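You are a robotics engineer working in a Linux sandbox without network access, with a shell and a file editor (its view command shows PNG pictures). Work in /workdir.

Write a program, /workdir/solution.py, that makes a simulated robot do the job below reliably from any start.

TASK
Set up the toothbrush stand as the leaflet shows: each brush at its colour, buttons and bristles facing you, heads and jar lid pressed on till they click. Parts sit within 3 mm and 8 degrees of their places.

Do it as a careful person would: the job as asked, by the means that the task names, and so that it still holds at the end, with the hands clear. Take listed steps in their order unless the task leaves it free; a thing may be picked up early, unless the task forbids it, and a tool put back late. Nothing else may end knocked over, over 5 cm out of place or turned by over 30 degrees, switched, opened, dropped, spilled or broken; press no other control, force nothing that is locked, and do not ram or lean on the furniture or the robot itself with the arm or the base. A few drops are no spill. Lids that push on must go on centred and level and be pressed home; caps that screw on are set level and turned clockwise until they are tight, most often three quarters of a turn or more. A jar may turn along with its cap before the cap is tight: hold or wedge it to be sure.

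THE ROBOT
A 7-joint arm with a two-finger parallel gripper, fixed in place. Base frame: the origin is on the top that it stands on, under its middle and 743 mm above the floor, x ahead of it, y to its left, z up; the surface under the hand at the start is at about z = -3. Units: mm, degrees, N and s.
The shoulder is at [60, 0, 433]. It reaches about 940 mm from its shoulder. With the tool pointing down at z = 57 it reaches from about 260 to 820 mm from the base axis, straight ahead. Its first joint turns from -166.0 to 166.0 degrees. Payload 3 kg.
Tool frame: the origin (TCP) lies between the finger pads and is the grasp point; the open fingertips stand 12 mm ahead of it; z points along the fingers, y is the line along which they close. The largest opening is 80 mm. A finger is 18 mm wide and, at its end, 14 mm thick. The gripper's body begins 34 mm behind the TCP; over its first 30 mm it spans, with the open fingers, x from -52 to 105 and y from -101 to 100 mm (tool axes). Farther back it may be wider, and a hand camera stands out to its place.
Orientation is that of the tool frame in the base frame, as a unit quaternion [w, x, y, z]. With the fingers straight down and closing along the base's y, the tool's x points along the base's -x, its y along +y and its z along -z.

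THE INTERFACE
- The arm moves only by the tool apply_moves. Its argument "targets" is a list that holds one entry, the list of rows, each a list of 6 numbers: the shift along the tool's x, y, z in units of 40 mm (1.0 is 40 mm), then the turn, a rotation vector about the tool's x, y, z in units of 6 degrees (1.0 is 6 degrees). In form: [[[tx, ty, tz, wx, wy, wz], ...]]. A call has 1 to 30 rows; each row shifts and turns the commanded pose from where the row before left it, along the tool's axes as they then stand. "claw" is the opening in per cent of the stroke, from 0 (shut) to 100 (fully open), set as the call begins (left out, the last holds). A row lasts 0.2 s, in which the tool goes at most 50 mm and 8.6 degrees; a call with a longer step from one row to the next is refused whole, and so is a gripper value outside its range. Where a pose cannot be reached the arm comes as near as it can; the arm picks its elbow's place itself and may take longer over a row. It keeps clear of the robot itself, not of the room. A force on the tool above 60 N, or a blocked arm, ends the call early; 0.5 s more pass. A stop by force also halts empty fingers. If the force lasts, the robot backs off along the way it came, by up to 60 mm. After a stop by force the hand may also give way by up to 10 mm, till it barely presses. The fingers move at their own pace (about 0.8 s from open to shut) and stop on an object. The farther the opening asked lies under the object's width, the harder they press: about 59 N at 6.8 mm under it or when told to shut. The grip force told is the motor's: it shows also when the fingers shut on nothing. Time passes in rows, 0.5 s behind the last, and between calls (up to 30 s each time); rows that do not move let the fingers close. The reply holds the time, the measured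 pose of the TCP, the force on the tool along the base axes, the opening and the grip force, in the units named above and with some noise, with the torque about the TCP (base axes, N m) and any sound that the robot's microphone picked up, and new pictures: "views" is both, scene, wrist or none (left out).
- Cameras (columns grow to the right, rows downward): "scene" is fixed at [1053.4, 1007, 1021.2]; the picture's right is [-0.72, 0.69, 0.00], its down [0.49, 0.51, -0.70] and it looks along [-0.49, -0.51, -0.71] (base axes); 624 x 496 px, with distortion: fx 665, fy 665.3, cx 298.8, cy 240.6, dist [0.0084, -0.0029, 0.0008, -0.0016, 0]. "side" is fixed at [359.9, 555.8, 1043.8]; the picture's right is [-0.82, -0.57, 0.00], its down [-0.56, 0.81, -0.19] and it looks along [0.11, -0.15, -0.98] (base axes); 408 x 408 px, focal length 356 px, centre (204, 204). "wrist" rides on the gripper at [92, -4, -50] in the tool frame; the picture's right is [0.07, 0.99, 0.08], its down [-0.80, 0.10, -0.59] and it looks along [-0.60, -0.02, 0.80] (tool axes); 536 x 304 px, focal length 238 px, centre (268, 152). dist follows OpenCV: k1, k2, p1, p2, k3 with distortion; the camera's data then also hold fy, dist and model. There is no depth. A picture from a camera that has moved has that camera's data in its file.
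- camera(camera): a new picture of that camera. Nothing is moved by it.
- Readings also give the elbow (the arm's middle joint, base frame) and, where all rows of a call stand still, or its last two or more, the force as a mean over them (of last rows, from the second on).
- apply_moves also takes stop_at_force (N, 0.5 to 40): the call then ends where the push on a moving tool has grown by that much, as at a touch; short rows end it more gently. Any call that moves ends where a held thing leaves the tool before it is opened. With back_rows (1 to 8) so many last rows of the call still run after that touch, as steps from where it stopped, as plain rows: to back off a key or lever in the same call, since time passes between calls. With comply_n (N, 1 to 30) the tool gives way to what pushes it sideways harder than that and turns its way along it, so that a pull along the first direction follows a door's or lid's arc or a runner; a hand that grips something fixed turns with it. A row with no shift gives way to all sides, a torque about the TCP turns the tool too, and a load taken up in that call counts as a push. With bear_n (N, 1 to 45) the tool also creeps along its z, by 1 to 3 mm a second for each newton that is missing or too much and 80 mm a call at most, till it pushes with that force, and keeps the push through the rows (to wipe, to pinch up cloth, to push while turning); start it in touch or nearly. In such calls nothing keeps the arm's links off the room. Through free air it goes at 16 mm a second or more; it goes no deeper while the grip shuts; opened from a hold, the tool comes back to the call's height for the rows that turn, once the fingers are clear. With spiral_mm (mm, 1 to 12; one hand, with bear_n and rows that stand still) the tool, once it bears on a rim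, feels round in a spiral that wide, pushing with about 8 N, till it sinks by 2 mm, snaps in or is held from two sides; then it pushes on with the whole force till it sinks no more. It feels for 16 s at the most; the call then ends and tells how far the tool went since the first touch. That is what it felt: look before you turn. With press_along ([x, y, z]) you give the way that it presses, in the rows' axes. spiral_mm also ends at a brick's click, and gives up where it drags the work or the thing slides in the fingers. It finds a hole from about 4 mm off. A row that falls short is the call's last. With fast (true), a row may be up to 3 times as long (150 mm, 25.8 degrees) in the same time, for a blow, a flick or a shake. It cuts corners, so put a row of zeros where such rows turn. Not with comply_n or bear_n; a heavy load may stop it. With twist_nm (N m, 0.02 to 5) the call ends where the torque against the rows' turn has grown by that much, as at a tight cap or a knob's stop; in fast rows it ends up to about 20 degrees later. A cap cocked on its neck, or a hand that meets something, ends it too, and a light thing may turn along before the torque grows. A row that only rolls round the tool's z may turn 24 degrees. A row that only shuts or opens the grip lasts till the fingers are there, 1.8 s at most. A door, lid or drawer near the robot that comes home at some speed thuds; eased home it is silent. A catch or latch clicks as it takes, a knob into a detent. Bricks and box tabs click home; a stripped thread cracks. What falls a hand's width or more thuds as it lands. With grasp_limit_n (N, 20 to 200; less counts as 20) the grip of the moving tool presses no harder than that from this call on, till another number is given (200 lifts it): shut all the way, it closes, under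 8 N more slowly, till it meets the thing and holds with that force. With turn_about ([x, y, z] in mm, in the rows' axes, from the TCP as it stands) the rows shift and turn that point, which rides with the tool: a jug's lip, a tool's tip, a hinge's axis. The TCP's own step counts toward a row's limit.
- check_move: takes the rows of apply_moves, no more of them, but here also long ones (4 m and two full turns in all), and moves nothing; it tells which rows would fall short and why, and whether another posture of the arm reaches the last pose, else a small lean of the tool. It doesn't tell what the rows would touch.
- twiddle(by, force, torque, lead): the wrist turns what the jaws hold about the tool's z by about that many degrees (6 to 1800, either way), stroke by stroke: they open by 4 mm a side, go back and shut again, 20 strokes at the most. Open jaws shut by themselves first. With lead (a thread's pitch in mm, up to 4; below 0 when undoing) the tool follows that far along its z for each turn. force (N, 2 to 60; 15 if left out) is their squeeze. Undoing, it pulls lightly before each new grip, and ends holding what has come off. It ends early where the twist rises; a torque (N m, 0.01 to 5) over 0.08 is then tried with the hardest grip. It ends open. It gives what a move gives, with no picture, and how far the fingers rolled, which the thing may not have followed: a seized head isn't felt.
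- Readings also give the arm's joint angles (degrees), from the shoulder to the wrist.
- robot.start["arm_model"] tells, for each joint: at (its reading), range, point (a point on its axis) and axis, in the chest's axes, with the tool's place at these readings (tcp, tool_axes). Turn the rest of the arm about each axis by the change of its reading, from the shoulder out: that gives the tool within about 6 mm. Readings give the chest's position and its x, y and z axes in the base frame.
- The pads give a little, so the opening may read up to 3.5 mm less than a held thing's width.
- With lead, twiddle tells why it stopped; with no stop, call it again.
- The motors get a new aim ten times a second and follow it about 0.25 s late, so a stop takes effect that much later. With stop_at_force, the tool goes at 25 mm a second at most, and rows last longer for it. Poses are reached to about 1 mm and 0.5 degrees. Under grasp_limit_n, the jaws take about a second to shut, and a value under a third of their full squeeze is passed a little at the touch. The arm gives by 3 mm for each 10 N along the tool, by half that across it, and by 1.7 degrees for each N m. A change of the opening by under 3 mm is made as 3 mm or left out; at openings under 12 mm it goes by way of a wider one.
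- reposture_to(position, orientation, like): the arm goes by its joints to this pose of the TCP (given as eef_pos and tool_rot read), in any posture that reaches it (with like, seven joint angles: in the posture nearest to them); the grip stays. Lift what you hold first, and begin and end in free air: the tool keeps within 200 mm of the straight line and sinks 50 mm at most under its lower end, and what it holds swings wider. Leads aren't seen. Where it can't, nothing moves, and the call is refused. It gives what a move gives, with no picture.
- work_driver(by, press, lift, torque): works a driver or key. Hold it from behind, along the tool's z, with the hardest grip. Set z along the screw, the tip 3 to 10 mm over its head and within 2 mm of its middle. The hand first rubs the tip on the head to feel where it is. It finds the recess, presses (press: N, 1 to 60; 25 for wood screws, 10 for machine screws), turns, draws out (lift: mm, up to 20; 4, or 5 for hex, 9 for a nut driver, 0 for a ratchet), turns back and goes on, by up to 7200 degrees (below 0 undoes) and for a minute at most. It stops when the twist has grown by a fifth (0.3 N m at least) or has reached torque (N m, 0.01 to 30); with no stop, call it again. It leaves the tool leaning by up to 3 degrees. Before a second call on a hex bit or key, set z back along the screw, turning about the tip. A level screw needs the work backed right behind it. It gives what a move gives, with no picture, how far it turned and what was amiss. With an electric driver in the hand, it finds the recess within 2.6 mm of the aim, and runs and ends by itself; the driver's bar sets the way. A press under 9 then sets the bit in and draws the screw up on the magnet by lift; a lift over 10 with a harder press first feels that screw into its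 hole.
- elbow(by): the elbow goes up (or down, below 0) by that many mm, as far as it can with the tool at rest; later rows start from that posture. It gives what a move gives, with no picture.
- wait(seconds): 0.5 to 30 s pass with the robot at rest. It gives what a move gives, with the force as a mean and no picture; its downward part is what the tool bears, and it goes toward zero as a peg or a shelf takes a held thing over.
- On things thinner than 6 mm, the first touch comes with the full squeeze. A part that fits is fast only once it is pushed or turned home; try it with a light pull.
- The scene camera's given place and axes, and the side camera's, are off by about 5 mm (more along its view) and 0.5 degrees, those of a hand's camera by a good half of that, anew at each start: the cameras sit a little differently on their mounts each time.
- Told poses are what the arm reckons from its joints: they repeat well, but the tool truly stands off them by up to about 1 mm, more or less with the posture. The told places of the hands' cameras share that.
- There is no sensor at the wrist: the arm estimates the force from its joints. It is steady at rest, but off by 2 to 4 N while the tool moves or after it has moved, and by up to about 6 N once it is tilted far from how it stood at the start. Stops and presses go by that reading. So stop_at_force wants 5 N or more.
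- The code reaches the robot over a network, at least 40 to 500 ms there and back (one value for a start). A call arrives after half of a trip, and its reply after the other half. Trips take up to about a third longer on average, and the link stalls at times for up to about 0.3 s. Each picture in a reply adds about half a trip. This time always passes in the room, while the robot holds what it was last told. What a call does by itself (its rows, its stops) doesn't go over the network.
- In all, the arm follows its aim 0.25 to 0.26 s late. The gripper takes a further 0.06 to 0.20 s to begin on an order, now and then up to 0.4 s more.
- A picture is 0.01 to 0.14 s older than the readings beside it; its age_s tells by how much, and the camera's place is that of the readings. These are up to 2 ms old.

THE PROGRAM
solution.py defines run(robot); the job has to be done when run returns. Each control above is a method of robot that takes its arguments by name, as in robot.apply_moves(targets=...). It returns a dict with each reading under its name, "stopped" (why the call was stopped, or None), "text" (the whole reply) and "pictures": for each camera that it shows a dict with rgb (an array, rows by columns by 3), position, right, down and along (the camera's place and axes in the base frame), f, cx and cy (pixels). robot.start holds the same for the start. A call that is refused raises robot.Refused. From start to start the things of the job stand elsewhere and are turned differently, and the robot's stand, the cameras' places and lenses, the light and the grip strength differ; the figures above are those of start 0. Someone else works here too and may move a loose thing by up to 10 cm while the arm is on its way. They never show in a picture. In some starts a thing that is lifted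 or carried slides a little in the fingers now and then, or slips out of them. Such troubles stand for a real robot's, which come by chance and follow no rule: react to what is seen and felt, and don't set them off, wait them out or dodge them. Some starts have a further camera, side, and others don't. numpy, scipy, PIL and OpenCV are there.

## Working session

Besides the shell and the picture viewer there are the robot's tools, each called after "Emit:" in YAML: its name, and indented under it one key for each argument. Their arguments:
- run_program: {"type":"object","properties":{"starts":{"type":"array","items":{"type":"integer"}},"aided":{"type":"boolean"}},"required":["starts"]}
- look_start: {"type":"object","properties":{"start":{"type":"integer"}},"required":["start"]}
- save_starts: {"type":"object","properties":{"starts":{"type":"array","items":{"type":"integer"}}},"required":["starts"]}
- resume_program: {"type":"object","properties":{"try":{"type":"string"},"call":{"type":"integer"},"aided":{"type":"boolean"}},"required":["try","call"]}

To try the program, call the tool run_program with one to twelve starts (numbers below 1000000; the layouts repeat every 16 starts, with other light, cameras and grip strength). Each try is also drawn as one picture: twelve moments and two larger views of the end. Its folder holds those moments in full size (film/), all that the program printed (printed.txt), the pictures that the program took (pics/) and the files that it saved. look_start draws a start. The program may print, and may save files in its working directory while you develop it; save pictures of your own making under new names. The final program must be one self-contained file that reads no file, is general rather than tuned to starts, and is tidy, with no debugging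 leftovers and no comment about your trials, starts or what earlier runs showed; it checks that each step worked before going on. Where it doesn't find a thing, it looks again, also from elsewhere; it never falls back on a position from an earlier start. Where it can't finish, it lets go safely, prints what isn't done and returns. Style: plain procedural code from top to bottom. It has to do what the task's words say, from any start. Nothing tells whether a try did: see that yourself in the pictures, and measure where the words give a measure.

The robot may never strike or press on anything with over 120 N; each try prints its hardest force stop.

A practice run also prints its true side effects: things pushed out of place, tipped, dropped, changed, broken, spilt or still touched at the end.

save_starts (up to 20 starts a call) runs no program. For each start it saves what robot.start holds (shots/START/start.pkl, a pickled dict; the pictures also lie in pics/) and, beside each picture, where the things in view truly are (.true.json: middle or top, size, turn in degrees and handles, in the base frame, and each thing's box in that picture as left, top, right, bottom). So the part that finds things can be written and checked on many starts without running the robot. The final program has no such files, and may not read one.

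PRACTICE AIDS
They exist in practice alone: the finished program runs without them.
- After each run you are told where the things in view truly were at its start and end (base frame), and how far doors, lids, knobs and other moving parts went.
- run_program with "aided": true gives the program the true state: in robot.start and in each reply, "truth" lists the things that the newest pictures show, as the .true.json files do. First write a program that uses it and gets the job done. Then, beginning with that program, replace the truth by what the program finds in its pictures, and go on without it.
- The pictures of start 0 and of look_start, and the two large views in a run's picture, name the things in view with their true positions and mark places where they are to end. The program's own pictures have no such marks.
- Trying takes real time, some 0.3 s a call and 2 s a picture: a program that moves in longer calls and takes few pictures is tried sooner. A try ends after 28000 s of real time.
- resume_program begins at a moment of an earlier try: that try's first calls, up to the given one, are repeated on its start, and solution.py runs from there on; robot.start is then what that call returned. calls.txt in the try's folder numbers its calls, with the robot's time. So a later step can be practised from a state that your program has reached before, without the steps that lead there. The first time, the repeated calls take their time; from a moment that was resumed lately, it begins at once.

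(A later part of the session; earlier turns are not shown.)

```bash
cd /workdir && cat src/10_shapes.py src/20_arm.py
```

```text
"""Sets up the family toothbrush stand in the leaflet's order.

The hand camera surveys the table and is calibrated from those pictures. Every part is found
by its colour, measured by fitting its outline, gripped in a way that clears its neighbours,
measured again in the fingers, set down by feel and checked in a last picture.
Units are mm, degrees and N. A pose is a 4 x 4 matrix.
"""
from contextlib import suppress
from functools import cache
from itertools import combinations, product

import cv2
import numpy as np
from scipy.ndimage import maximum_filter
from scipy.optimize import least_squares, linear_sum_assignment
from scipy.spatial import KDTree
from scipy.spatial.transform import Rotation

STRAIGHTEST_ELBOW = 36.0    # the arm is not stretched beyond this angle of its middle joint
ARM_RADIUS = 75.0           # round the elbow, the forearm and the wrist
STILL_THERE = 0.32          # the trust from which a part counts as not moved,
FOUND, SURE = 0.45, 0.68    # as found anew, and from which the search for it ends
TABLE_REACH = 560.0         # parts are looked for this far round the stand
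MAP_REACH, MAP_CELL = 1200.0, 4.0    # of the maps, which look down on the room round the robot
LEAST_PLAY = 8.0            # the fingers open at least this much wider than a part
TRAVEL_ROOM = 25.0          # kept free round the hand and its load on the way
CLEAR_HEIGHT = 240.0        # with the tool this far above the table, the fingers are clear of all parts
STANDING_TILT = 20.0        # a part that leans more than this counts as fallen
ANY_SIDE, FOUR_SIDES = tuple(range(0, 360, 10)), (0, 90, 180, 270)
MOST_TRIES, MOST_TROUBLES = 12, 18    # so many tries at one part, or setbacks in all, before giving up


class Trouble(Exception):
    """A step did not work."""


# ---------------------------------------------------------------- poses

def frame(position=(0, 0, 0), yaw=0.0, pitch=0.0, roll=0.0):
    pose = np.eye(4)
    pose[:3, :3] = Rotation.from_euler("ZYX", [yaw, pitch, roll], degrees=True).as_matrix()
    pose[:3, 3] = position
    return pose


def tool_frame(position, side, lean=0.0):
    """Fingers down, the camera towards the bearing `side`; a positive lean raises the camera."""
    return frame(position, side, -lean, 180)


def carry(pose, points):
    return np.asarray(points, float) @ pose[:3, :3].T + pose[:3, 3]


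def carry_all(poses, points):
    return points @ poses[:, :3, :3].transpose(0, 2, 1) + poses[:, None, :3, 3]


def inverse(pose):
    return np.linalg.inv(pose)


def shifted(pose, by):
    moved = pose.copy()
    moved[:3, 3] += by
    return moved


def raised(pose, by):
    return shifted(pose, (0, 0, by))


def turn_of(pose):
    return Rotation.from_matrix(pose[:3, :3]).as_rotvec(degrees=True)


def small_move(step):
    """The pose of a shift and a rotation vector."""
    pose = np.eye(4)
    pose[:3, :3] = Rotation.from_rotvec(step[3:6], degrees=True).as_matrix()
    pose[:3, 3] = step[:3]
    return pose


def unit(vectors):
    return vectors / (np.linalg.norm(vectors, axis=-1, keepdims=True) + 1e-12)


def wrap(angle):
    return (angle + 180) % 360 - 180


def bearing(vector):
    return np.degrees(np.arctan2(vector[..., 1], vector[..., 0]))


def heading(angles):
    return np.column_stack([np.cos(np.radians(angles)), np.sin(np.radians(angles))])


def yaw_of(pose):
    return bearing(pose[:3, 0])


def tilt_of(pose):
    return np.degrees(np.arccos(np.clip(pose[2, 2], -1, 1)))


# ---------------------------------------------------------------- shapes

def solid(levels, x=0.0, y=0.0, hole=False, rims=(0, -1), paint="own"):
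    """A stack of rounded rectangles, each (z, corner radius[, half core x, half core y]).

    `rims` are the levels that show as edges. A hole is cut from the solids listed before it.
    """
    levels = np.array([list(level) + [0] * (4 - len(level)) for level in levels], float)
    return {"levels": levels, "at": np.array([x, y], float), "hole": hole, "rims": rims, "paint": paint}


def block(z0, z1, half_x, half_y, corner=0.2, **more):
    section = (corner, half_x - corner, half_y - corner)
    return solid([(z0, *section), (z1, *section)], **more)


def rod(z0, z1, radius, **more):
    return solid([(z0, radius), (z1, radius)], **more)


# The parts at their nominal size, each standing on its origin with its front towards -y.
BRUSH_COLOURS = ("red", "yellow", "green", "blue")
CLICKING = ("head", "lid")
PLATE_TOP, RING_TOP, PIN_TOP, PIN_X, PIN_Y, RING_Y = 16.3, 26.7, 38.0, 112.0, 35.7, -31.7
RINGS = {"cup": (-91.9, 26.0), "tube": (-24.0, 15.5), "timer": (30.8, 13.5), "jar": (91.8, 22.2)}
RAIL_TOP, HOLES_X, HOLE_Y, TAG_Y = 15.1, (-87.0, -29.0, 29.0, 87.0), 2.9, -17.9
HANDLE_TOP, SHAFT_TOP, JAR_TOP, LID_PLUG = 120.6, 137.4, 40.1, 5.4
BOARD_TOP = 9.8
SHAPES = {
    "stand": [block(0, PLATE_TOP, 134.6, 69.8, 15.7)]
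    + [ring for x, radius in RINGS.values() for ring in (
        rod(PLATE_TOP, RING_TOP, radius + 2.4, x=x, y=RING_Y),
        rod(PLATE_TOP, RING_TOP, radius, x=x, y=RING_Y, hole=True))]
    + [rod(PLATE_TOP, PIN_TOP, 3.8, x=x, y=PIN_Y, paint=None) for x in (-PIN_X, PIN_X)],
    "rail": [block(0, RAIL_TOP, 122.5, 24.1, 8.1)]
    + [rod(0, RAIL_TOP, 4.4, x=x, hole=True, rims=(-1,), paint=None) for x in (-PIN_X, PIN_X)]
    + [rod(0, RAIL_TOP, 13.75, x=x, y=HOLE_Y, hole=True, rims=(-1,), paint=None) for x in HOLES_X]
    + [block(RAIL_TOP - 1, RAIL_TOP + 0.2, 13.5, 4.3, x=x, y=TAG_Y, rims=(-1,), paint=None) for x in HOLES_X],
    "handle": [solid([(0, 13.0), (40, 12.9), (80, 12.9), (95, 12.7), (110, 11.5), (HANDLE_TOP, 8.7)]),
               rod(HANDLE_TOP, SHAFT_TOP, 2.1, rims=(-1,), paint=None)],
    "head": [solid([(0, 6.2), (12, 6.3), (25, 5.7), (40, 3.5), (52, 2.8)], rims=(0,)),
             block(51, 72.8, 5.0, 2.25, 1.5, rims=(-1,)),
             block(54, 71.2, 4.15, 4.2, 1.0, y=-6.45, paint="white")],
    "cup": [solid([(0, 24.4), (72.1, 27.85)]),
            solid([(4, 21.4), (72.1, 24.9)], hole=True, rims=(-1,), paint="inside")],
    "tube": [rod(0, 18.7, 14.5, paint=None),
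             solid([(18.7, 13.6, 0), (60, 8.9, 7.4), (101, 1.35, 19.3)], rims=(-1,)),
             block(101, 107.5, 21.3, 1.1, rims=(-1,), paint="white")],
    "timer": [rod(0, 10.2, 12.45), rod(10.2, 59.3, 11.85, rims=(), paint=None), rod(59.3, 68.8, 12.45)],
    "jar": [rod(0, JAR_TOP, 21.2), rod(4, JAR_TOP, 17.6, hole=True, rims=(-1,), paint=None)],
    "lid": [rod(0, LID_PLUG, 17.5, rims=(), paint=None),
            solid([(LID_PLUG, 21.15), (13.5, 21.15), (15.1, 19.8)], rims=(0, 1, 2))],
}
COLLAR = [rod(0, 11, 18), rod(0, 11, 14, hole=True)]    # on the board, round each handle
LEAFLET_WIDTH, LEAFLET_HEIGHT = 420.0, 270.0
FINGERTIP_EDGES = (((9, 44.3, 9.9), (0, 0, 1)), ((9, 48.9, 4.5), (0, 1, 0)))    # tool frame: point, outward
ROBOT_MOUNT = [block(0, 102, 192, 203, x=-40), rod(100, 900, 48, x=-150, y=150), rod(100, 480, 95, x=50)]


def resized(shape, factor):
    return [dict(s, levels=s["levels"] * factor, at=s["at"] * factor) for s in shape]


def finger_shapes(gap):
    """The fingers in the tool frame."""
    return [piece for side in (-1, 1) for piece in (
        block(-10, 12, 9, 7, y=side * (gap / 2 + 7)),
        block(-22, -10, 10, 9, y=side * (gap / 2 + 11)),
        block(-36, -22, 11, 12, y=side * (gap / 2 + 15)))]


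def hand_shape(camera):
    """The gripper's body, the box on its back, the wrist, and the camera on its strut."""
    x, y, z = camera
    return [solid([(-165, 20, 14, 82), (-100, 20, 12, 83), (-34, 8, 13, 93)]),
            block(-98, -42, 16, 22, x=-36), rod(-300, -125, 50),
            block(z - 32, z + 14, 22, 20, 4, x=x + 5, y=y / 2), block(-115, z - 8, 35, 9, x=55)]


def section_at(piece, z):
    levels = piece["levels"]
    return [np.interp(z, levels[:, 0], levels[:, k]) for k in (1, 2, 3)]


def distance_to(shape, points):
    """Signed distance of points, given in the shape's own frame."""
    z = points[..., 2]
    nearest = np.full(z.shape, 1e3)
    for piece in shape:
        radius, half_x, half_y = section_at(piece, z)
        a = np.abs(points[..., 0] - piece["at"][0]) - half_x
        b = np.abs(points[..., 1] - piece["at"][1]) - half_y
        beside = np.hypot(np.maximum(a, 0), np.maximum(b, 0)) + np.minimum(np.maximum(a, b), 0) - radius
        below = piece["levels"][0, 0] - z
        if piece["hole"]:
            nearest = np.maximum(nearest, -np.maximum(beside, below))
        else:
            beyond = np.maximum(below, z - piece["levels"][-1, 0])
            outside = np.hypot(np.maximum(beside, 0), np.maximum(beyond, 0))
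            nearest = np.minimum(nearest, outside + np.minimum(np.maximum(beside, beyond), 0))
    return nearest


def loop_of(piece, z, spacing):
    """Points round one section of a solid, and their outward directions."""
    radius, half_x, half_y = section_at(piece, z)
    count = 4 * int(np.ceil(radius * np.pi / 2 / spacing))
    outward = [heading((np.arange(count) + 0.5) * 360 / count)]
    core = [np.sign(outward[0]) * (half_x, half_y)]
    for normal in np.array([(0, 1), (0, -1), (1, 0), (-1, 0)]):
        count = int(round(2 * (half_x if normal[1] else half_y) / spacing))
        along = (2 * np.arange(count) + 1.0) / max(count, 1) - 1
        core.append((normal + np.outer(along, normal[::-1])) * (half_x, half_y))
        outward.append(np.tile(normal, (count, 1)))
    outward = np.vstack(outward)
    points = np.vstack(core) + radius * outward + piece["at"]
    return np.insert(points, 2, z, axis=1), np.insert(outward, 2, 0, axis=1)


def surface_of(shape, spacing):
    """Points all over a shape, with their normals and paints."""
    points, normals, paints = [], [], []
    for piece in shape:
        z0, z1 = piece["levels"][[0, -1], 0]
        for z in np.linspace(z0, z1, int((z1 - z0) / spacing) + 2):
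            loop, outward = loop_of(piece, z, spacing)
            points.append(loop)
            normals.append(-outward if piece["hole"] else outward)
        for z, up in () if piece["hole"] else ((z0, -1), (z1, 1)):
            radius, *core = section_at(piece, z)
            x, y = (np.linspace(-radius - half, radius + half, int(2 * (radius + half) / spacing) + 3)[1:-1]
                    for half in core)
            face = np.stack(np.meshgrid(x + piece["at"][0], y + piece["at"][1], z), -1).reshape(-1, 3)
            points.append(face[distance_to([piece], face) < 0.01])
            normals.append(np.tile((0, 0, up), (len(points[-1]), 1)))
        paints += [piece["paint"]] * (sum(map(len, points)) - len(paints))
    points, normals = np.vstack(points), np.vstack(normals)
    bare = (np.abs(distance_to(shape, points - 0.02 * normals)) < 0.1) \
        & (distance_to(shape, points + 0.1 * normals) > 0) & (distance_to(shape, points - 0.5 * normals) < 0.3)
    return points[bare], normals[bare], np.array(paints, object)[bare]


def outline_of(shape, eye, spacing):
    """Points on a shape's rims and on its contour as seen from `eye`, with the edges' directions."""
    points, directions = [], []
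    for piece in shape:
        for rim in piece["rims"]:
            loop, outward = loop_of(piece, piece["levels"][rim, 0], spacing)
            points.append(loop)
            directions.append(np.cross((0, 0, 1), outward))
        z0, z1 = piece["levels"][[0, -1], 0]
        z = np.arange(z0 + spacing / 2, z1 - spacing / 4, spacing)
        section = np.transpose(section_at(piece, z))
        grows = (np.transpose(section_at(piece, z + 0.1)) - section) / 0.1
        outward = heading(np.arange(0, 361, 10))
        facing = outward @ (eye[:2] - piece["at"]) \
            - (section + grows * (eye[2] - z)[:, None]) @ np.insert(np.abs(outward), 0, 1, axis=1).T
        level, k = np.nonzero(facing[:, :-1] * facing[:, 1:] < 0)
        outward = heading(10 * (k + facing[level, k] / (facing[level, k] - facing[level, k + 1])))
        place, slope = (sizes[level, :1] * outward + sizes[level, 1:] * np.sign(outward) for sizes in (section, grows))
        points.append(np.column_stack([piece["at"] + place, z[level]]))
        directions.append(np.insert(slope, 2, 1, axis=1))
    return np.vstack(points), np.vstack(directions)


def new_thing(name, shape, pose=None, kind=None, colour=None, spacing=3.5):
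    """Anything in the room. Its pose is None while it is not known."""
    cloud = surface_of(shape, spacing)[0]
    low, high = cloud.min(axis=0), cloud.max(axis=0)
    return {"name": name, "kind": kind, "colour": colour, "shape": shape, "pose": pose, "cloud": cloud,
            "low": low, "high": high, "middle": np.array([0, 0, high[2] / 2]) if kind else (low + high) / 2}


# ---------------------------------------------------------------- reach and clearance

def arm_chain(job, angles):
    """For rows of joint angles: the tool's poses, and each joint's point and axis."""
    model = job["robot"].start["arm_model"]
    turn = np.tile(np.eye(3), (len(angles), 1, 1))
    shift = np.tile(np.array(job["robot"].start["chest position"], float), (len(angles), 1))
    points, axes = [], []
    for joint, (point, axis) in enumerate(zip(np.array(model["point"]), unit(np.array(model["axis"])))):
        points.append(turn @ point + shift)
        axes.append(turn @ axis)
        change = np.outer(angles[:, joint] - model["at"][joint], axis)
        turn = turn @ Rotation.from_rotvec(change, degrees=True).as_matrix()
        shift = points[-1] - turn @ point
    tools = np.tile(np.eye(4), (len(angles), 1, 1))
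    tools[:, :3, :3] = turn @ job["first_tool"][:3, :3]
    tools[:, :3, 3] = turn @ np.array(model["tcp"]) + shift
    return tools, np.stack(points, 1), np.stack(axes, 1)


def swing_and_side(tool):
    """A tool's orientation as its swing away from straight down, and the camera's bearing before it."""
    axis = np.cross((0, 0, -1), tool[:3, 2])
    swing = unit(axis) * np.arctan2(np.linalg.norm(axis), -tool[2, 2])
    return swing, bearing(Rotation.from_rotvec(-swing).apply(tool[:3, 0]))


def postures(job, tools):
    """Elbow-up joint angles for tool poses, and the degrees left to the nearest joint's end (-99: out of reach)."""
    tools = np.array(tools)
    low, high = np.array(job["robot"].start["arm_model"]["range"]).T
    angles = np.tile([0.0, 20, 0, 120, 0, 40, 0], (len(tools), 1))
    angles[:, 0] = bearing(tools[:, :3, 3] - 210 * tools[:, :3, 2] - job["shoulder"])
    middle = (low[6] + high[6]) / 2
    angles[:, 6] = middle + wrap(angles[:, 0] + 180 - [swing_and_side(t)[1] for t in tools] - middle)
    for step in range(24):
        now, points, axes = arm_chain(job, angles)
        turn = Rotation.from_matrix(tools[:, :3, :3] @ now[:, :3, :3].transpose(0, 2, 1)).as_rotvec()
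        miss = np.hstack([(tools[:, :3, 3] - now[:, :3, 3]) / 300, turn])
        effect = np.concatenate([np.cross(axes, now[:, None, :3, 3] - points) / 300, axes], 2)
        relax = -np.radians(angles) * (0, 0, 0.5, 0, 0.25, 0, 0) * (step < 18)
        wanted = miss - np.einsum("nj,njk->nk", relax, effect)
        gram = effect.transpose(0, 2, 1) @ effect + 0.002 * np.eye(6)
        change = np.degrees(relax + (effect @ np.linalg.solve(gram, wanted[..., None]))[..., 0])
        angles += change / np.maximum(1, np.abs(change).max(axis=1, keepdims=True) / 20)
        angles[:, 3] = np.maximum(angles[:, 3], STRAIGHTEST_ELBOW - 5)
    # Where the middle joint is folded or the last is at its end, the arm helps out a little by swinging its elbow.
    low[3], high[3] = STRAIGHTEST_ELBOW, high[3] + 5
    spare = np.minimum(angles - low, high - angles)
    spare[:, 6] = 7 + spare[:, 6] / 2
    return angles, np.where(np.linalg.norm(miss, axis=1) < 0.004, spare.min(axis=1), -99)


def obstacles(job, without=()):
    """Points on everything that stands in the room."""
    skipped = [thing["name"] for thing in without] + [job["held"]["name"] if job["held"] else None]
    return np.vstack([carry(thing["pose"], thing["cloud"]) for name, thing in job["things"].items()
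                      if thing["pose"] is not None and name not in skipped])


def room_round(shape, pose, cloud, enough=TRAVEL_ROOM):
    """The distance between a shape and the nearest point of a cloud, told up to `enough`."""
    local = (cloud - pose[:3, 3]) @ pose[:3, :3]
    least = enough
    for piece in shape:
        if not piece["hole"]:
            levels = piece["levels"]
            near = local[(local[:, 2] < levels[-1, 0] + least) & (local[:, 2] > levels[0, 0] - least)]
            half = (levels[:, 1:2] + levels[:, 2:]).max(axis=0) + max(least, 0)
            near = near[(np.abs(near[:, 0] - piece["at"][0]) < half[0])
                        & (np.abs(near[:, 1] - piece["at"][1]) < half[1])]
            least = distance_to([piece], near).min(initial=least)
    return least


def cells(points):
    """The rows and columns of points in the maps."""
    index = np.clip((points[..., :2] + MAP_REACH) / MAP_CELL + 0.5, 0, 2 * MAP_REACH / MAP_CELL).astype(int)
    return index[..., 1], index[..., 0]


def disc(radius):
    return cv2.getStructuringElement(cv2.MORPH_ELLIPSE, (2 * round(radius / MAP_CELL) + 1,) * 2)


def above_floor(job, points):
    return points[..., 2] - job["floor"][cells(points)]


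def skyline_of(job, cloud, room):
    """A map of the highest point within some room round each place."""
    skyline = job["floor"].copy()
    np.maximum.at(skyline, cells(cloud), cloud[:, 2])
    return cv2.dilate(skyline, disc(room))


def arm_room(job, angles, cloud):
    """The free room round the elbow, the forearm and the wrist's motor at its side, for rows of joint angles."""
    _, points, axes = arm_chain(job, angles)
    elbow, forearm, wrist = points[:, 3], points[:, 4] - 265 * axes[:, 4], points[:, 4]
    ends = elbow - 60 * axes[:, 3], elbow + 60 * axes[:, 3], wrist, wrist + 85 * axes[:, 5]
    spine = np.concatenate([np.linspace(forearm, end, 6, axis=1) for end in ends], axis=1)
    distance = KDTree(cloud).query(spine, distance_upper_bound=150)[0]
    return np.minimum(distance, above_floor(job, spine)).min(axis=1) - ARM_RADIUS


# ---------------------------------------------------------------- moving

def note(job, reply):
    """Keeps the newest readings."""
    w, x, y, z = reply["tool_rot"]
    job["tool"] = frame(reply["eef_pos"])
    job["tool"][:3, :3] = Rotation.from_quat([x, y, z, w]).as_matrix()
    job["reply"] = reply
    job["gap"] = reply["finger_gap"]
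    job["clicks"] += any(sound in reply["text"].partition("heard")[2] for sound in ("click", "snap"))
    if job["held"]:
        job["held"]["pose"] = job["tool"] @ job["grip"]
    return reply


def send(job, rows, **options):
    reply = note(job, job["robot"].apply_moves(targets=[np.array(rows, float).tolist()], **options))
    if job["held"] and (job["gap"] < job["least_gap"] or reply["grip_force"] < 0.6):
        part, job["held"] = job["held"], None
        part["pose"] = None
        part["last_place"] = job["busy_at"] = np.r_[job["tool"][:2, 3], job["table"] + 20]
        raise Trouble(f"the {part['name']} slipped out of the fingers")
    return reply


def stand_still(job, rows=1, **options):
    return send(job, np.zeros((rows, 6)), **options)


def is_at(job, pose):
    miss = inverse(job["tool"]) @ pose
    return np.linalg.norm(miss[:3, 3]) < 4 and np.linalg.norm(turn_of(miss)) < 2.5


def follow(job, path, **options):
    """Moves the tool through poses, a row for each. Tells whether it went all the way."""
    steps = inverse(np.array([job["tool"], *path[:-1]])) @ path
    rows = [np.r_[step[:3, 3] / 40, turn_of(step) / 6] for step in steps]
    for first in range(0, len(rows), 30):
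        if first and not is_at(job, path[first - 1]) or send(job, rows[first:first + 30], **options)["stopped"]:
            return False
    return True


def between(start, end, twist, places, shares, steady=False):
    """Tool poses at some places, each turned by its share of the way from one pose to another.

    When steady, the tool's lean turns along with its twist, so that a load stays upright.
    """
    (swing0, side), (swing1, _) = swing_and_side(start), swing_and_side(frame(yaw=-twist * steady) @ end)
    level = Rotation.from_euler("ZX", [(side + share * twist * (not steady), 180) for share in shares], degrees=True)
    about = Rotation.from_rotvec(np.outer(shares, (0, 0, twist * steady)), degrees=True)
    poses = np.tile(np.eye(4), (len(shares), 1, 1))
    poses[:, :3, :3] = (about * Rotation.from_rotvec(swing0 + np.outer(shares, swing1 - swing0)) * level).as_matrix()
    poses[:, :3, 3] = places
    return poses


def rows_to_turn(start, end, twist, steady=False):
    swing = swing_and_side(frame(yaw=-twist * steady) @ end)[0] - swing_and_side(start)[0]
    return (abs(twist) + np.degrees(np.linalg.norm(swing))) / 8.3


def go_straight(job, goal, step=45.0, **options):
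    """A straight move that begins and ends gently, in rows of at most `step`. Tells whether it went all the way."""
    start = job["tool"]
    shift, twist = (goal - start)[:3, 3], wrap(swing_and_side(goal)[1] - swing_and_side(start)[1])
    count = int(np.ceil(max(np.linalg.norm(shift) / step, rows_to_turn(start, goal, twist), 0.1)))
    shares = np.minimum((np.arange(count + 1) + 0.5) / count, 1)
    return follow(job, between(start, goal, twist, start[:3, 3] + np.outer(shares, shift), shares), **options)


def risk_of(job, path):
    """A path's length, counted more where a load is high or tilted, or would fall on loose parts or out of reach."""
    lengths = np.linalg.norm(np.diff(path[:, :3, 3], axis=0, prepend=job["tool"][None, :3, 3]), axis=1) + 3
    if not job["held"]:
        return lengths.sum()
    load = carry_all(path @ job["grip"], job["held"]["middle"][None])[:, 0]
    risk = 1 + (load[:, 2] - job["table"]) / 50 + 6 * np.maximum(1 - job["inland"][cells(load)] / 120, 0)
    risk += (1 - (path @ job["grip"])[:, 2, 2]) * (200 if job["held"]["kind"] == "tube" else 10) * standing(job["held"])
    x, y, _ = carry(inverse(job["things"]["stand"]["pose"]), load).T
    risk += (np.abs(x) < 180) * np.interp(y, (-90, -30, PIN_Y, PIN_Y + 20), (0, 3, 4, 7))
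    for part in job["parts"]:
        if not part["placed"] and part is not job["held"] and part["pose"] is not None:
            risk += part["high"][2] / 40 * np.exp(-((load - part["pose"][:3, 3])[:, :2] ** 2).sum(axis=1) / 70 ** 2)
    return lengths @ risk


def low_path(job, goal, twist, body, skylines, bows, timing, steady):
    """A path along a curve, just high enough for the `body` points, and slow near its ends."""
    start = job["tool"]
    t = (1 - np.cos(np.linspace(0, np.pi, 70))) / 2
    blend = np.column_stack([t, 3 * t * (1 - t) ** 2, 3 * t ** 2 * (1 - t)])
    places = start[:3, 3] + blend @ [(goal - start)[:3, 3], *bows]
    shares = np.interp(t, timing, (0, 1))
    points = carry_all(between(start, goal, twist, places, shares, steady).astype(np.float32), body)
    swept = np.r_[0, np.linalg.norm(np.diff(points[:, ::40, :2], axis=0), axis=2).max(axis=1).cumsum()]
    zone = np.digitize(np.minimum(swept, swept[-1] - swept), (30, 90))
    lift = (skylines[(zone[:, None], *cells(points))] - points[..., 2]).max(axis=1) + TRAVEL_ROOM
    places[:, 2] += (lift - np.maximum(np.abs(swept[:, None] - swept) - 20, 0)).max(axis=1, initial=0)
    places, shares = np.vstack([start[:3, 3], places, goal[:3, 3]]), np.r_[0, shares, 1]
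    rows = np.linalg.norm(np.diff(places, axis=0), axis=1) / np.r_[20, np.take((12, 25, 40), zone[1:]), 20]
    rows = np.r_[0, np.maximum(rows, np.diff(shares) * rows_to_turn(start, goal, twist, steady) + 1e-6).cumsum()]
    even = np.linspace(0, rows[-1], int(rows[-1]) + 2)[1:]
    places = np.column_stack([np.interp(even, rows, column) for column in places.T])
    return between(start, goal, twist, places, np.interp(even, rows, shares), steady)


def route(job, goal, gap):
    """A low, clear path to a pose that turns the way that the wrist allows."""
    start, cloud, dice = job["tool"], obstacles(job), np.random.default_rng(0)
    outward = [bearing(t[:3, 3] - 210 * t[:3, 2] - job["shoulder"]) for t in (start, goal)]
    roughly = wrap(outward[1] - outward[0]) - (postures(job, [goal])[0][0, 6] - job["reply"]["joint angles"][6])
    twist = roughly + wrap(swing_and_side(goal)[1] - swing_and_side(start)[1] - roughly)
    skylines = np.array([skyline_of(job, cloud, room) for room in (5, 12, TRAVEL_ROOM)])
    body = [job["hand"]["cloud"]] + [surface_of(finger_shapes(opening), 9)[0] for opening in {job["gap"], gap}]
    body = np.vstack(body + [carry(job["grip"], job["held"]["cloud"][::5])] if job["held"] else body, dtype=np.float32)
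    styles = list(product(((0, 1), (0, 0.5), (0.5, 1), (0.25, 0.75)), {False, bool(job["held"])}))
    for arch in (0, 60, 120, 200, 300):
        bows = dice.normal((0, 0, arch), (100, 100, 0), (9 if job["held"] else 2, len(styles), 2, 3))
        bows[0, ..., :2] = 0
        paths = [low_path(job, goal, twist, body, skylines, bow, *style)
                 for row in bows for bow, style in zip(row, styles)]
        for path in sorted(paths, key=lambda path: risk_of(job, path)):
            angles, spare = postures(job, [start, *path])
            room = arm_room(job, angles, cloud)
            if spare.min() > min(0, *spare[[0, -1]] - 2) and room.min() > min(-5, *room[[0, -1]] - 5):
                return path
    raise Trouble("there is no clear way for the arm")


def raise_elbow(job):
    """Brings a swung-out elbow back on top; where that leaves the arm twisted and there is room, untwists it."""
    robot, reply = job["robot"], job["reply"]
    if abs(reply["joint angles"][2]) > 25:
        reply = note(job, robot.elbow(by=100))
    if abs(reply["joint angles"][2]) > 55 and not job["held"]:
        (wanted,), (spare,) = postures(job, [job["tool"]])
        way, cloud = np.linspace(reply["joint angles"], wanted, 25), obstacles(job)
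        tools, hand = arm_chain(job, way)[0], finger_shapes(job["gap"]) + job["hand"]["shape"]
        if spare > 7 and tools[:, 2, 3].min() > job["table"] + 130 and arm_room(job, way, cloud).min() > 10 \
                and all(room_round(hand, tool, cloud) >= TRAVEL_ROOM for tool in tools):
            with suppress(robot.Refused):
                note(job, robot.reposture_to(position=reply["eef_pos"], orientation=reply["tool_rot"],
                                             like=wanted.tolist()))


def travel(job, goal, gap=None):
    """Goes to a pose round all that is known, setting the fingers' opening on the way. Tells whether it got there."""
    options = {} if gap is None else {"claw": gap / 0.8}
    raise_elbow(job)
    for _ in range(3):
        follow(job, route(job, goal, gap or job["gap"]), **options)
        bumped = any(cause in (job["reply"]["stopped"] or "") for cause in ("force", "outside"))
        if bumped:
            break
        if is_at(job, goal):
            return True
    job["missed"].append(goal)
    if bumped:
        raise Trouble("the arm met something on its way")
    return False
```

```bash
cd /workdir && cat src/45_plan.py src/60_main.py
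```

```text
# ---------------------------------------------------------------- choosing a move

# For each kind: the points (x, z) to grip it at, best first, the camera's sides, the hardest squeeze,
# and how deep it goes into its seat.
GRIPS = {
    "rail": ([(x, 16.5) for x in (0, 12, -12, 26, -26, 42, -42, 58, -58, 75, -75)], (0, 180), 200, PIN_TOP - PLATE_TOP),
    "handle": ([(0, 107), (0, 112)], ANY_SIDE, 200, RAIL_TOP),
    "head": ([(0, 57), (0, 64), (0, 72)], FOUR_SIDES, 200, SHAFT_TOP - HANDLE_TOP),
    "cup": ([(0, 58), (0, 65), (0, 72)], ANY_SIDE, 20, RING_TOP - PLATE_TOP),
    "tube": ([(0, 94)], FOUR_SIDES, 20, RING_TOP - PLATE_TOP),
    "timer": ([(0, 58), (0, 69)], ANY_SIDE, 25, RING_TOP - PLATE_TOP),
    "jar": ([(0, 28), (0, 34), (0, 40)], ANY_SIDE, 30, RING_TOP - PLATE_TOP),
    "lid": ([(0, 19.5)], ANY_SIDE, 200, LID_PLUG),
}
# For each kind when it has fallen: the levels to grip it at, each with how far short of its axis the tool stays.
FALLEN_GRIPS = {
    "rail": [(7.5, 15)],
    "handle": list(product((70, 88, 52, 104, 32, 12), (3, 8))),
    "head": list(product((60, 66), (9, 11, 13))) + [(52, 9), (14, 8.5), (25, 9)],
    "cup": list(product((48, 60), (3, 8))),
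    "tube": [(55, 7), (55, 10), (42, 6), (68, 9.5)],
    "timer": list(product((60, 45), (3, 8))),
    "jar": list(product((28, 20), (3, 8))),
    "lid": [(9.5, 3), (9.5, 8)],
}
LEAFLET_STEPS = (("rail",), ("handle",), ("head",), ("cup", "tube"), ("timer", "jar"), ("lid",))
NO_MOVE = (0.0, None, None)


def between_pads(part, hold):
    """Where a part begins and ends along the closing line; `hold` is the tool's pose in the part's frame."""
    x, y, z = carry(inverse(hold), part["cloud"]).T
    y = y[(np.abs(x) < 9) & (z > -10) & (z < 12)]
    return np.array([y.min(), y.max()] if len(y) else [0, 0])


def width_in(part, hold):
    return np.ptp(between_pads(part, hold))


def centred(part, hold):
    return hold @ frame((0, between_pads(part, hold).mean(), 0))


def from_above(part, holds):
    """Those holds of a part in which the fingers point down enough and close about level."""
    upward = part["pose"][2] @ np.array(holds)
    return np.array(holds)[(upward[:, 2] < -0.35) & (np.abs(upward[:, 1]) < 0.52)]


def holds_of(job, part):
    """Groups of holds for a part as it stands or lies, each with its worth from 0 to 1."""
    if standing(part):
        points, sides = GRIPS[part["kind"]][:2]
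        for lean, (rank, (x, z)) in product((0, 10, -10, 20, -20, 28, -28, 35, -35, 42, 50), enumerate(points)):
            holds = [tool_frame((x, 0, z * job["size"]), side, lean) for side in sides]
            yield (1 - abs(lean) / 80) * 0.94 ** rank, holds
    else:
        sides = bearing(part["pose"][2]) + np.arange(0, 360, 15)
        across = from_above(part, [tool_frame((0, 0, 0), *turn) for turn in product(sides, np.arange(-135, 136, 7.5))])
        endwise = from_above(part, [frame(yaw=side, roll=90) for side in sides])
        for rank, (z, short) in enumerate(FALLEN_GRIPS[part["kind"]]):
            yield 0.9 ** rank, frame((0, 0, z * job["size"])) @ across @ frame((0, 0, -short))
        for x, short in product((0, 6, -6), (8, 10.5)) if part["kind"] in ("head", "timer") else ():
            yield 0.3 - abs(x) / 60, frame(part["middle"]) @ endwise @ frame((x, 0, -short))


def is_sound(job, part, hold):
    """Whether the pads take hold of enough of a part, and the hand's body keeps off it."""
    return width_in(part, hold @ frame((0, 0, -3.5))) > 0.7 * width_in(part, hold) \
        and room_round(job["hand"]["shape"], hold, part["cloud"], 2) > 1.5


def ease_of(job, part, poses, holds):
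    """How well the arm can hold a part, from 0 (not at all) to 1: a row for each pose, a column for each hold."""
    poses, widths = np.array(poses), np.minimum([width_in(part, hold) + LEAST_PLAY for hold in holds], 80)
    tools = (poses[:, None] @ holds).reshape(-1, 4, 4)
    likeness = np.column_stack([(tools * (50, 50, 50, 0.5)).reshape(-1, 16), np.tile(widths / 4, len(poses))])
    _, firsts, same = np.unique(np.int32(np.floor(likeness + 0.3)), axis=0, return_index=True, return_inverse=True)
    tools, poses, widths = tools[firsts], poses[firsts // len(holds)], widths[firsts % len(holds)]
    corners = np.array(list(product((-9, 9), (-14, -1, 1, 14), (12,))))
    corners = corners + np.sign(corners) * (0, 0.5, 0) * widths[:, None, None]
    fingers, body = (above_floor(job, carry_all(tools, points)).min(axis=1)
                     for points in (corners, job["hand"]["cloud"][::3]))
    ease = np.maximum(1 - 1.7 * np.abs(tools[:, 2, 1]), 0) * (3 - tools[:, 2, 2]) / 4 * (fingers > 0.5) * (body > 2)
    for missed in job["missed"]:
        ease *= 1 - 0.9 * np.exp(-(((tools - missed) / (0.6, 0.6, 0.6, 150)) ** 2).sum(axis=(1, 2)))
    cloud, chosen = obstacles(job, [part]), ease > 0
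    if chosen.any():
        angles, spare = postures(job, tools[chosen])
        spare = np.minimum(spare, postures(job, frame((0, 0, 45)) @ tools[chosen])[1])
        ease[chosen] *= np.clip((spare - 2) / 8, 0, 1) * np.clip(arm_room(job, angles, cloud) / 15 + 0.7, 0, 1)
        ease[chosen] *= np.clip(angles[:, 5] / 25, tools[chosen, 2, 2] ** 2, 1)    # a straight wrist leans poorly
    cloud = cloud[KDTree(poses[:, :3, 3]).query(cloud, distance_upper_bound=350)[0] < 350]
    for n in np.flatnonzero(ease):
        ease[n] *= max(room_round(finger_shapes(widths[n]), tools[n], cloud, min(fingers[n], 6)) - 0.5, 0) / 5.5
        ease[n] *= max(room_round(job["hand"]["shape"], tools[n], cloud, min(body[n], 12)) - 2, 0) / 10
    eyes = (tools @ job["mount"])[:, :3, 3] + (0, 0, 25)
    ease *= 1 - 0.6 * hidden(others(job, part), eyes, poses[:, :3, 3] + (0, 0, GRIPS[part["kind"]][3] + 8))
    return ease[same.ravel()].reshape(-1, len(holds))


def best_move(job, part, goals, touches=None):
    """The hold or touch that suits both a part's present pose and one of some goals: its ease, itself and the goal."""
    best = NO_MOVE
    for worth, holds in touches or holds_of(job, part):
        holds = holds if len(goals) and worth > best[0] else []
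        holds = np.array(holds if touches else [centred(part, hold) for hold in holds if is_sound(job, part, hold)])
        if len(holds):
            start = worth * ease_of(job, part, [part["pose"]], holds)[0]
            for tool in part["tried"]:    # a hold that has failed counts for less, and so do those like it
                start *= 1 - 0.7 * np.exp(-((part["pose"] @ holds - tool)[:, :3, 3] ** 2).sum(axis=1) / 12 ** 2)
                start *= 1 - 0.4 * np.exp(-((part["pose"] @ holds - tool)[:, :3, :3] ** 2).sum(axis=(1, 2)) / 0.5 ** 2)
            chosen = [n for n in np.argsort(-start, kind="stable")[:40] if start[n] > best[0]]
            if chosen:
                score = start[chosen] * ease_of(job, part, goals, holds[chosen])
                goal, n = np.unravel_index(score.argmax(), score.shape)
                best = most_trusted([best, (score.max(), holds[chosen[n]], goals[goal])])
    return best


def seat_move(job, part):
    goals = [seat_of(job, part) @ frame(yaw=turn) for turn in free_turns(part)]
    return best_move(job, part, goals) if standing(part) else NO_MOVE


def free_spots(job, part, shunned):
    """Some bare, level places for a part, away from the `shunned` places; the handiest first."""
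    spots = job["spots"]
    room = KDTree(obstacles(job, [part])[:, :2]).query(spots[:, :2])[0]
    cost = np.linalg.norm(spots - middle_of(part), axis=1) - 4 * np.minimum(room, 110)
    cost -= 3 * np.minimum(job["inland"][cells(spots)], 120)
    chosen = []
    for n in np.argsort(cost):
        if room[n] > 50 and all(np.linalg.norm(spots[n] - place) > 150 for place in shunned) \
                and all(np.linalg.norm(spots[n] - place) > 70 for place in chosen):
            chosen.append(spots[n])
    return chosen[:12]


def ease_in_place(job, part, pose):
    """How well a part could be gripped in a pose."""
    return best_move(job, dict(part, pose=pose), [pose])[0]


def aside_move(job, part, shunned=()):
    """A move that stands a part on a free spot, for a new grip or out of the way, or lays it ready to be stood up."""
    enough, cloud = 0.15 * ease_in_place(job, part, part["pose"]) ** 0.5, obstacles(job, [part])
    spots = free_spots(job, part, shunned)
    upright = [frame(yaw=yaw) for yaw in range(0, 340, 70 if standing(part) else 30)]
    spun = [frame(-part["middle"], spin - bearing(part["pose"][2])) for spin in range(0, 360, 30)]
    lying = [max((frame(pitch=pitch) @ pose for pitch in range(80, 101)),
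                 key=lambda way: carry(way, part["cloud"])[:, 2].min()) for pose in spun]

    def suits(goal):
        points = carry(goal, part["cloud"][::7])
        return above_floor(job, points).min() > -2 and job["inland"][cells(points)].min() > 10 \
            and room_round(part["shape"], goal, cloud) > 20 \
            and (len(shunned) or not standing(part) or seat_move(job, dict(part, pose=goal))[0] > 0)

    def goals_at(places, ways):
        goals = [shifted(way, place - (0, 0, carry(way, part["cloud"])[:, 2].min()))
                 for place, way in product(places, ways)]
        return [goal for goal in goals if suits(goal)]

    best = NO_MOVE
    for first in range(0, len(spots), 3):
        if best[0] < enough:
            best = most_trusted([best, best_move(job, part, goals_at(spots[first:first + 3], upright))])
    for spot, turn in () if standing(part) else product(spots[:8], (180, 120, -120, 60, -60, 0)):
        if best[0] < 0.3 * enough:
            ease, hold, goal = best_move(job, part, goals_at([spot], frame(yaw=outward_at(job, spot) + turn) @ lying))
            if 0.3 * ease > best[0]:
                after = best_move(job, dict(part, pose=goal, tried=[]), goals_at([spot], upright))[0]
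                best = most_trusted([best, (ease * min(0.01 + 2 * after, 0.3), hold, goal)])
    return best


def touches_of(part, way):
    """Groups of tool poses for moving a part along a way: the fingertips behind it, on its shoulder or on its top."""
    points, fingers = carry(part["pose"], part["cloud"]), surface_of(finger_shapes(LEAST_PLAY / 2), 3)[0]
    for depth, share, lean in product((9, 5, 2, 0), (0.45, 0.25, 0.7), (0, 25, -25, 45)):
        apart = points - carry(part["pose"], 2 * share * part["middle"])
        near = points[np.hypot(np.cross(apart, way)[:, 2], apart @ way * (depth == 0)) < 9]
        if len(near):
            height = near[:, 2].max() - depth
            near, tools = near[near[:, 2] > height - 0.5], []
            for tool in (tool_frame((0, 0, 0), bearing(way) + side, lean) for side in range(0, 360, 15)):
                tips = carry(tool, fingers)
                tips = tips[tips[:, 2] < tips[:, 2].min() + depth + 1]
                place = near.mean(axis=0) - tips.mean(axis=0)
                place += way * ((near @ way).min() - ((tips + place) @ way).max()) * (depth > 0)
                tools.append(shifted(tool, (*place[:2], height + 0.5 - tips[:, 2].min())))
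            yield (0.3 + depth / 13) * (1 - abs(share - 0.45)) * (1 - abs(lean) / 150), inverse(part["pose"]) @ tools


def sweep_move(job, part):
    """A move that sweeps a low, hemmed-in part along the ground to where it can be gripped, or is less crowded."""
    heights, middle, cloud = carry(part["pose"], part["cloud"])[:, 2], middle_of(part), obstacles(job, [part])
    ground = table_grid(middle, 360, 0, MAP_CELL).reshape(-1, 3)
    ground[:, 2] = job["floor"][cells(ground)]
    walls = np.clip(skyline_of(job, cloud, 12)[cells(ground)] - middle[2], 0, 100)
    cloud = np.vstack([cloud, ground])
    cloud = cloud[cloud[:, 2] > heights.min() + 4]

    def crowding(place):
        return walls @ np.exp(-((ground - place)[:, :2] ** 2).sum(axis=1) / 130 ** 2) + 1000

    goals, lengths = [], np.arange(0, 91, 6)
    for angle in bearing(part["pose"][:3, 2]) + np.arange(0, 360, 22.5) if np.ptp(heights) < 60 else ():
        shifts = np.outer(lengths, frame(yaw=angle)[:3, 0])
        room = np.array([room_round(part["shape"], shifted(part["pose"], shift), cloud, 40) for shift in shifts])
        free = np.cumprod((room > min(room[0], 1) - 3) & (job["inland"][cells(middle + shifts)] > 70))
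        end = ((room + 10 + lengths / 6) * free).argmax()
        if lengths[end] > 15:
            goal = shifted(part["pose"], shifts[end])
            gain = 0.3 * (1 - crowding(middle + shifts[end]) / crowding(middle)) + (room[end] - room[0] + 3) / 200
            goals.append((gain + ease_in_place(job, part, goal), unit(shifts[end]), goal))
    best = NO_MOVE
    for gain, way, goal in sorted(goals, key=lambda entry: -entry[0]):
        if gain > best[0]:
            ease, touch, _ = best_move(job, part, [goal], touches_of(part, way))
            best = most_trusted([best, (gain * ease ** 0.4, touch, goal)])
    return best


def left_of_step(job):
    """The parts still to be fitted in the first step that is not done."""
    for kinds in LEAFLET_STEPS:
        left = [part for part in job["parts"] if part["kind"] in kinds and not part["placed"]]
        if left:
            return left
    return []


def next_part(job):
    """The part that begins the easiest order for this step; but first any that has fallen at the stand."""
    left, stand = left_of_step(job), job["things"]["stand"]
    names = frozenset(part["name"] for part in left)

    @cache
    def effort(first, loose):
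        fitted = {part["name"]: dict(part, pose=seat_of(job, part)) for part in left if part["name"] not in loose}
        ease = seat_move(dict(job, things=job["things"] | fitted), job["things"][first])[0]
        return 1 / (ease + 0.01) + 0.9 * min((effort(name, loose - {first}) for name in loose - {first}), default=0)

    in_the_way = [part for part in left if not standing(part) and part["tries"] < 4
                  and room_round(stand["shape"], stand["pose"], middle_of(part)[None], 100) < 100]
    return min(in_the_way or left, key=lambda part: effort(part["name"], names) * 1.3 ** part["tries"])


def blockers(job, part):
    """The fewest neighbours that must go before a part can be held where it is; fitted ones as a last resort."""
    fixed = [name for other in job["parts"] if other["placed"]
             for name in (other["base"], other["name"] * (other["kind"] in CLICKING))] + [part["name"]]
    near = sorted((np.hypot(*(middle_of(other) - middle_of(part))[:2]), other["name"])
                  for other in job["parts"] if other["name"] not in fixed)
    near = [name for distance, name in near[:5] if distance < 170]
    groups = [group for count in range(4) for group in combinations(near, count)]
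    for group in sorted(groups, key=lambda group: sum(job["things"][name]["placed"] for name in group)):
        rest = {name: thing for name, thing in job["things"].items() if name not in group}
        if ease_in_place(dict(job, things=rest), part, part["pose"]) > 0.01:
            return [job["things"][name] for name in group]
    return []


def plan(job, part):
    """The next move towards fitting a part: its sort, what is moved, the hold and the goal."""
    ease, hold, goal = seat_move(job, part)
    if ease:
        return "fit", part, hold, goal
    for hemmed_in in (part, dict(part, pose=seat_of(job, part), tried=[])):
        for mover in blockers(job, hemmed_in):
            ease, hold, goal = sweep_move(job, part) if mover["placed"] and hemmed_in is part else NO_MOVE
            if ease > 0.1:
                return "sweep", part, hold, goal
            ease, hold, goal = aside_move(job, mover, [middle_of(hemmed_in)])
            if ease:
                return "aside", mover, hold, goal
    sort, (ease, hold, goal) = "aside", aside_move(job, part)
    if ease < 0.02:
        swept = sweep_move(job, part)
        if swept[0] > 10 * ease:
            sort, (ease, hold, goal) = "sweep", swept
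    if not ease:
        raise Trouble(f"there is no room to grip the {part['name']}")
    return sort, part, hold, goal


# ---------------------------------------------------------------- the job

def make_move(job):
    """Fits the next part, or moves something so that it can be fitted."""
    for part in job["parts"]:
        if part["pose"] is None:
            part["tries"] += 2
            find_again(job, part)
    part, job["waiting"] = job["waiting"] or next_part(job), None
    job["least_trust"] = STILL_THERE * max(0.85 ** part["tries"], 0.5)    # a later try follows a look from three sides
    part["tries"] += 1
    job["busy_at"] = middle_of(part)
    view = size_up(job, part)[0]
    sort, mover, hold, goal = plan(job, part)
    job["busy_at"] = middle_of(mover)
    if sort == "sweep":
        sweep(job, part, hold, goal)
        take_stock(job, carry(goal, part["middle"]))
        return
    pick_up(job, mover, hold, view if mover is part else size_up(job, mover)[0])
    job["busy_at"], mover["placed"] = goal[:3, 3], False
    if sort == "fit":
        put_in(job, part, frame(yaw=yaw_of(goal) - yaw_of(seat_of(job, part))))
        part["placed"] = True
        check_fit(job, part)
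    else:
        job["waiting"] = None if mover is part else part
        put_down(job, goal)
        take_stock(job, goal[:3, 3])


def back_off(job):
    """Puts a held part back where it was taken, sets down whatever else is in the fingers, and lifts the hand."""
    reply = stand_still(job, 3)
    if job["held"]:
        go_straight(job, raised(job["tool"], 15), 5)
        put_down(job, job["held"]["taken_from"])
    elif reply["grip_force"] > 1 and job["gap"] > 2:
        go_straight(job, raised(job["tool"], job["table"] - job["tool"][2, 3]), 2, stop_at_force=6)
        stand_still(job, 3, claw=min(job["gap"] + 14, 80) / 0.8)
    go_straight(job, raised(job["tool"], max(job["table"] + CLEAR_HEIGHT - job["tool"][2, 3], 15)), 15)


def work(job):
    """Makes moves till a last look shows the job done. After a setback it looks at what happened and goes on."""
    troubles, upset = 0, False
    while troubles < MOST_TROUBLES and all(part["placed"] or part["tries"] < MOST_TRIES for part in job["parts"]):
        try:
            if upset:
                back_off(job)
                take_stock(job, job["busy_at"])
                upset = False
            job["busy_at"] = middle_of(job["things"]["stand"]) + (0, 0, 50)
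            if left_of_step(job):
                make_move(job)
            else:
                take_stock(job, job["busy_at"])
                if not left_of_step(job):
                    return
        except (Trouble, job["robot"].Refused) as trouble:
            print("Setback:", trouble)
            troubles, upset = troubles + 1, True


def run(robot):
    job = new_job(robot)
    try:
        survey(job)
        work(job)
        back_off(job)
    except (Trouble, robot.Refused) as trouble:
        print("Stopped:", trouble)
        job["held"] = None
        with suppress(robot.Refused):
            back_off(job)
    left = [part["name"] for part in job["parts"] or new_parts(job) if not part["placed"]]
    print("Not fitted: " + ", ".join(left) if left else "The stand is set up.")
```

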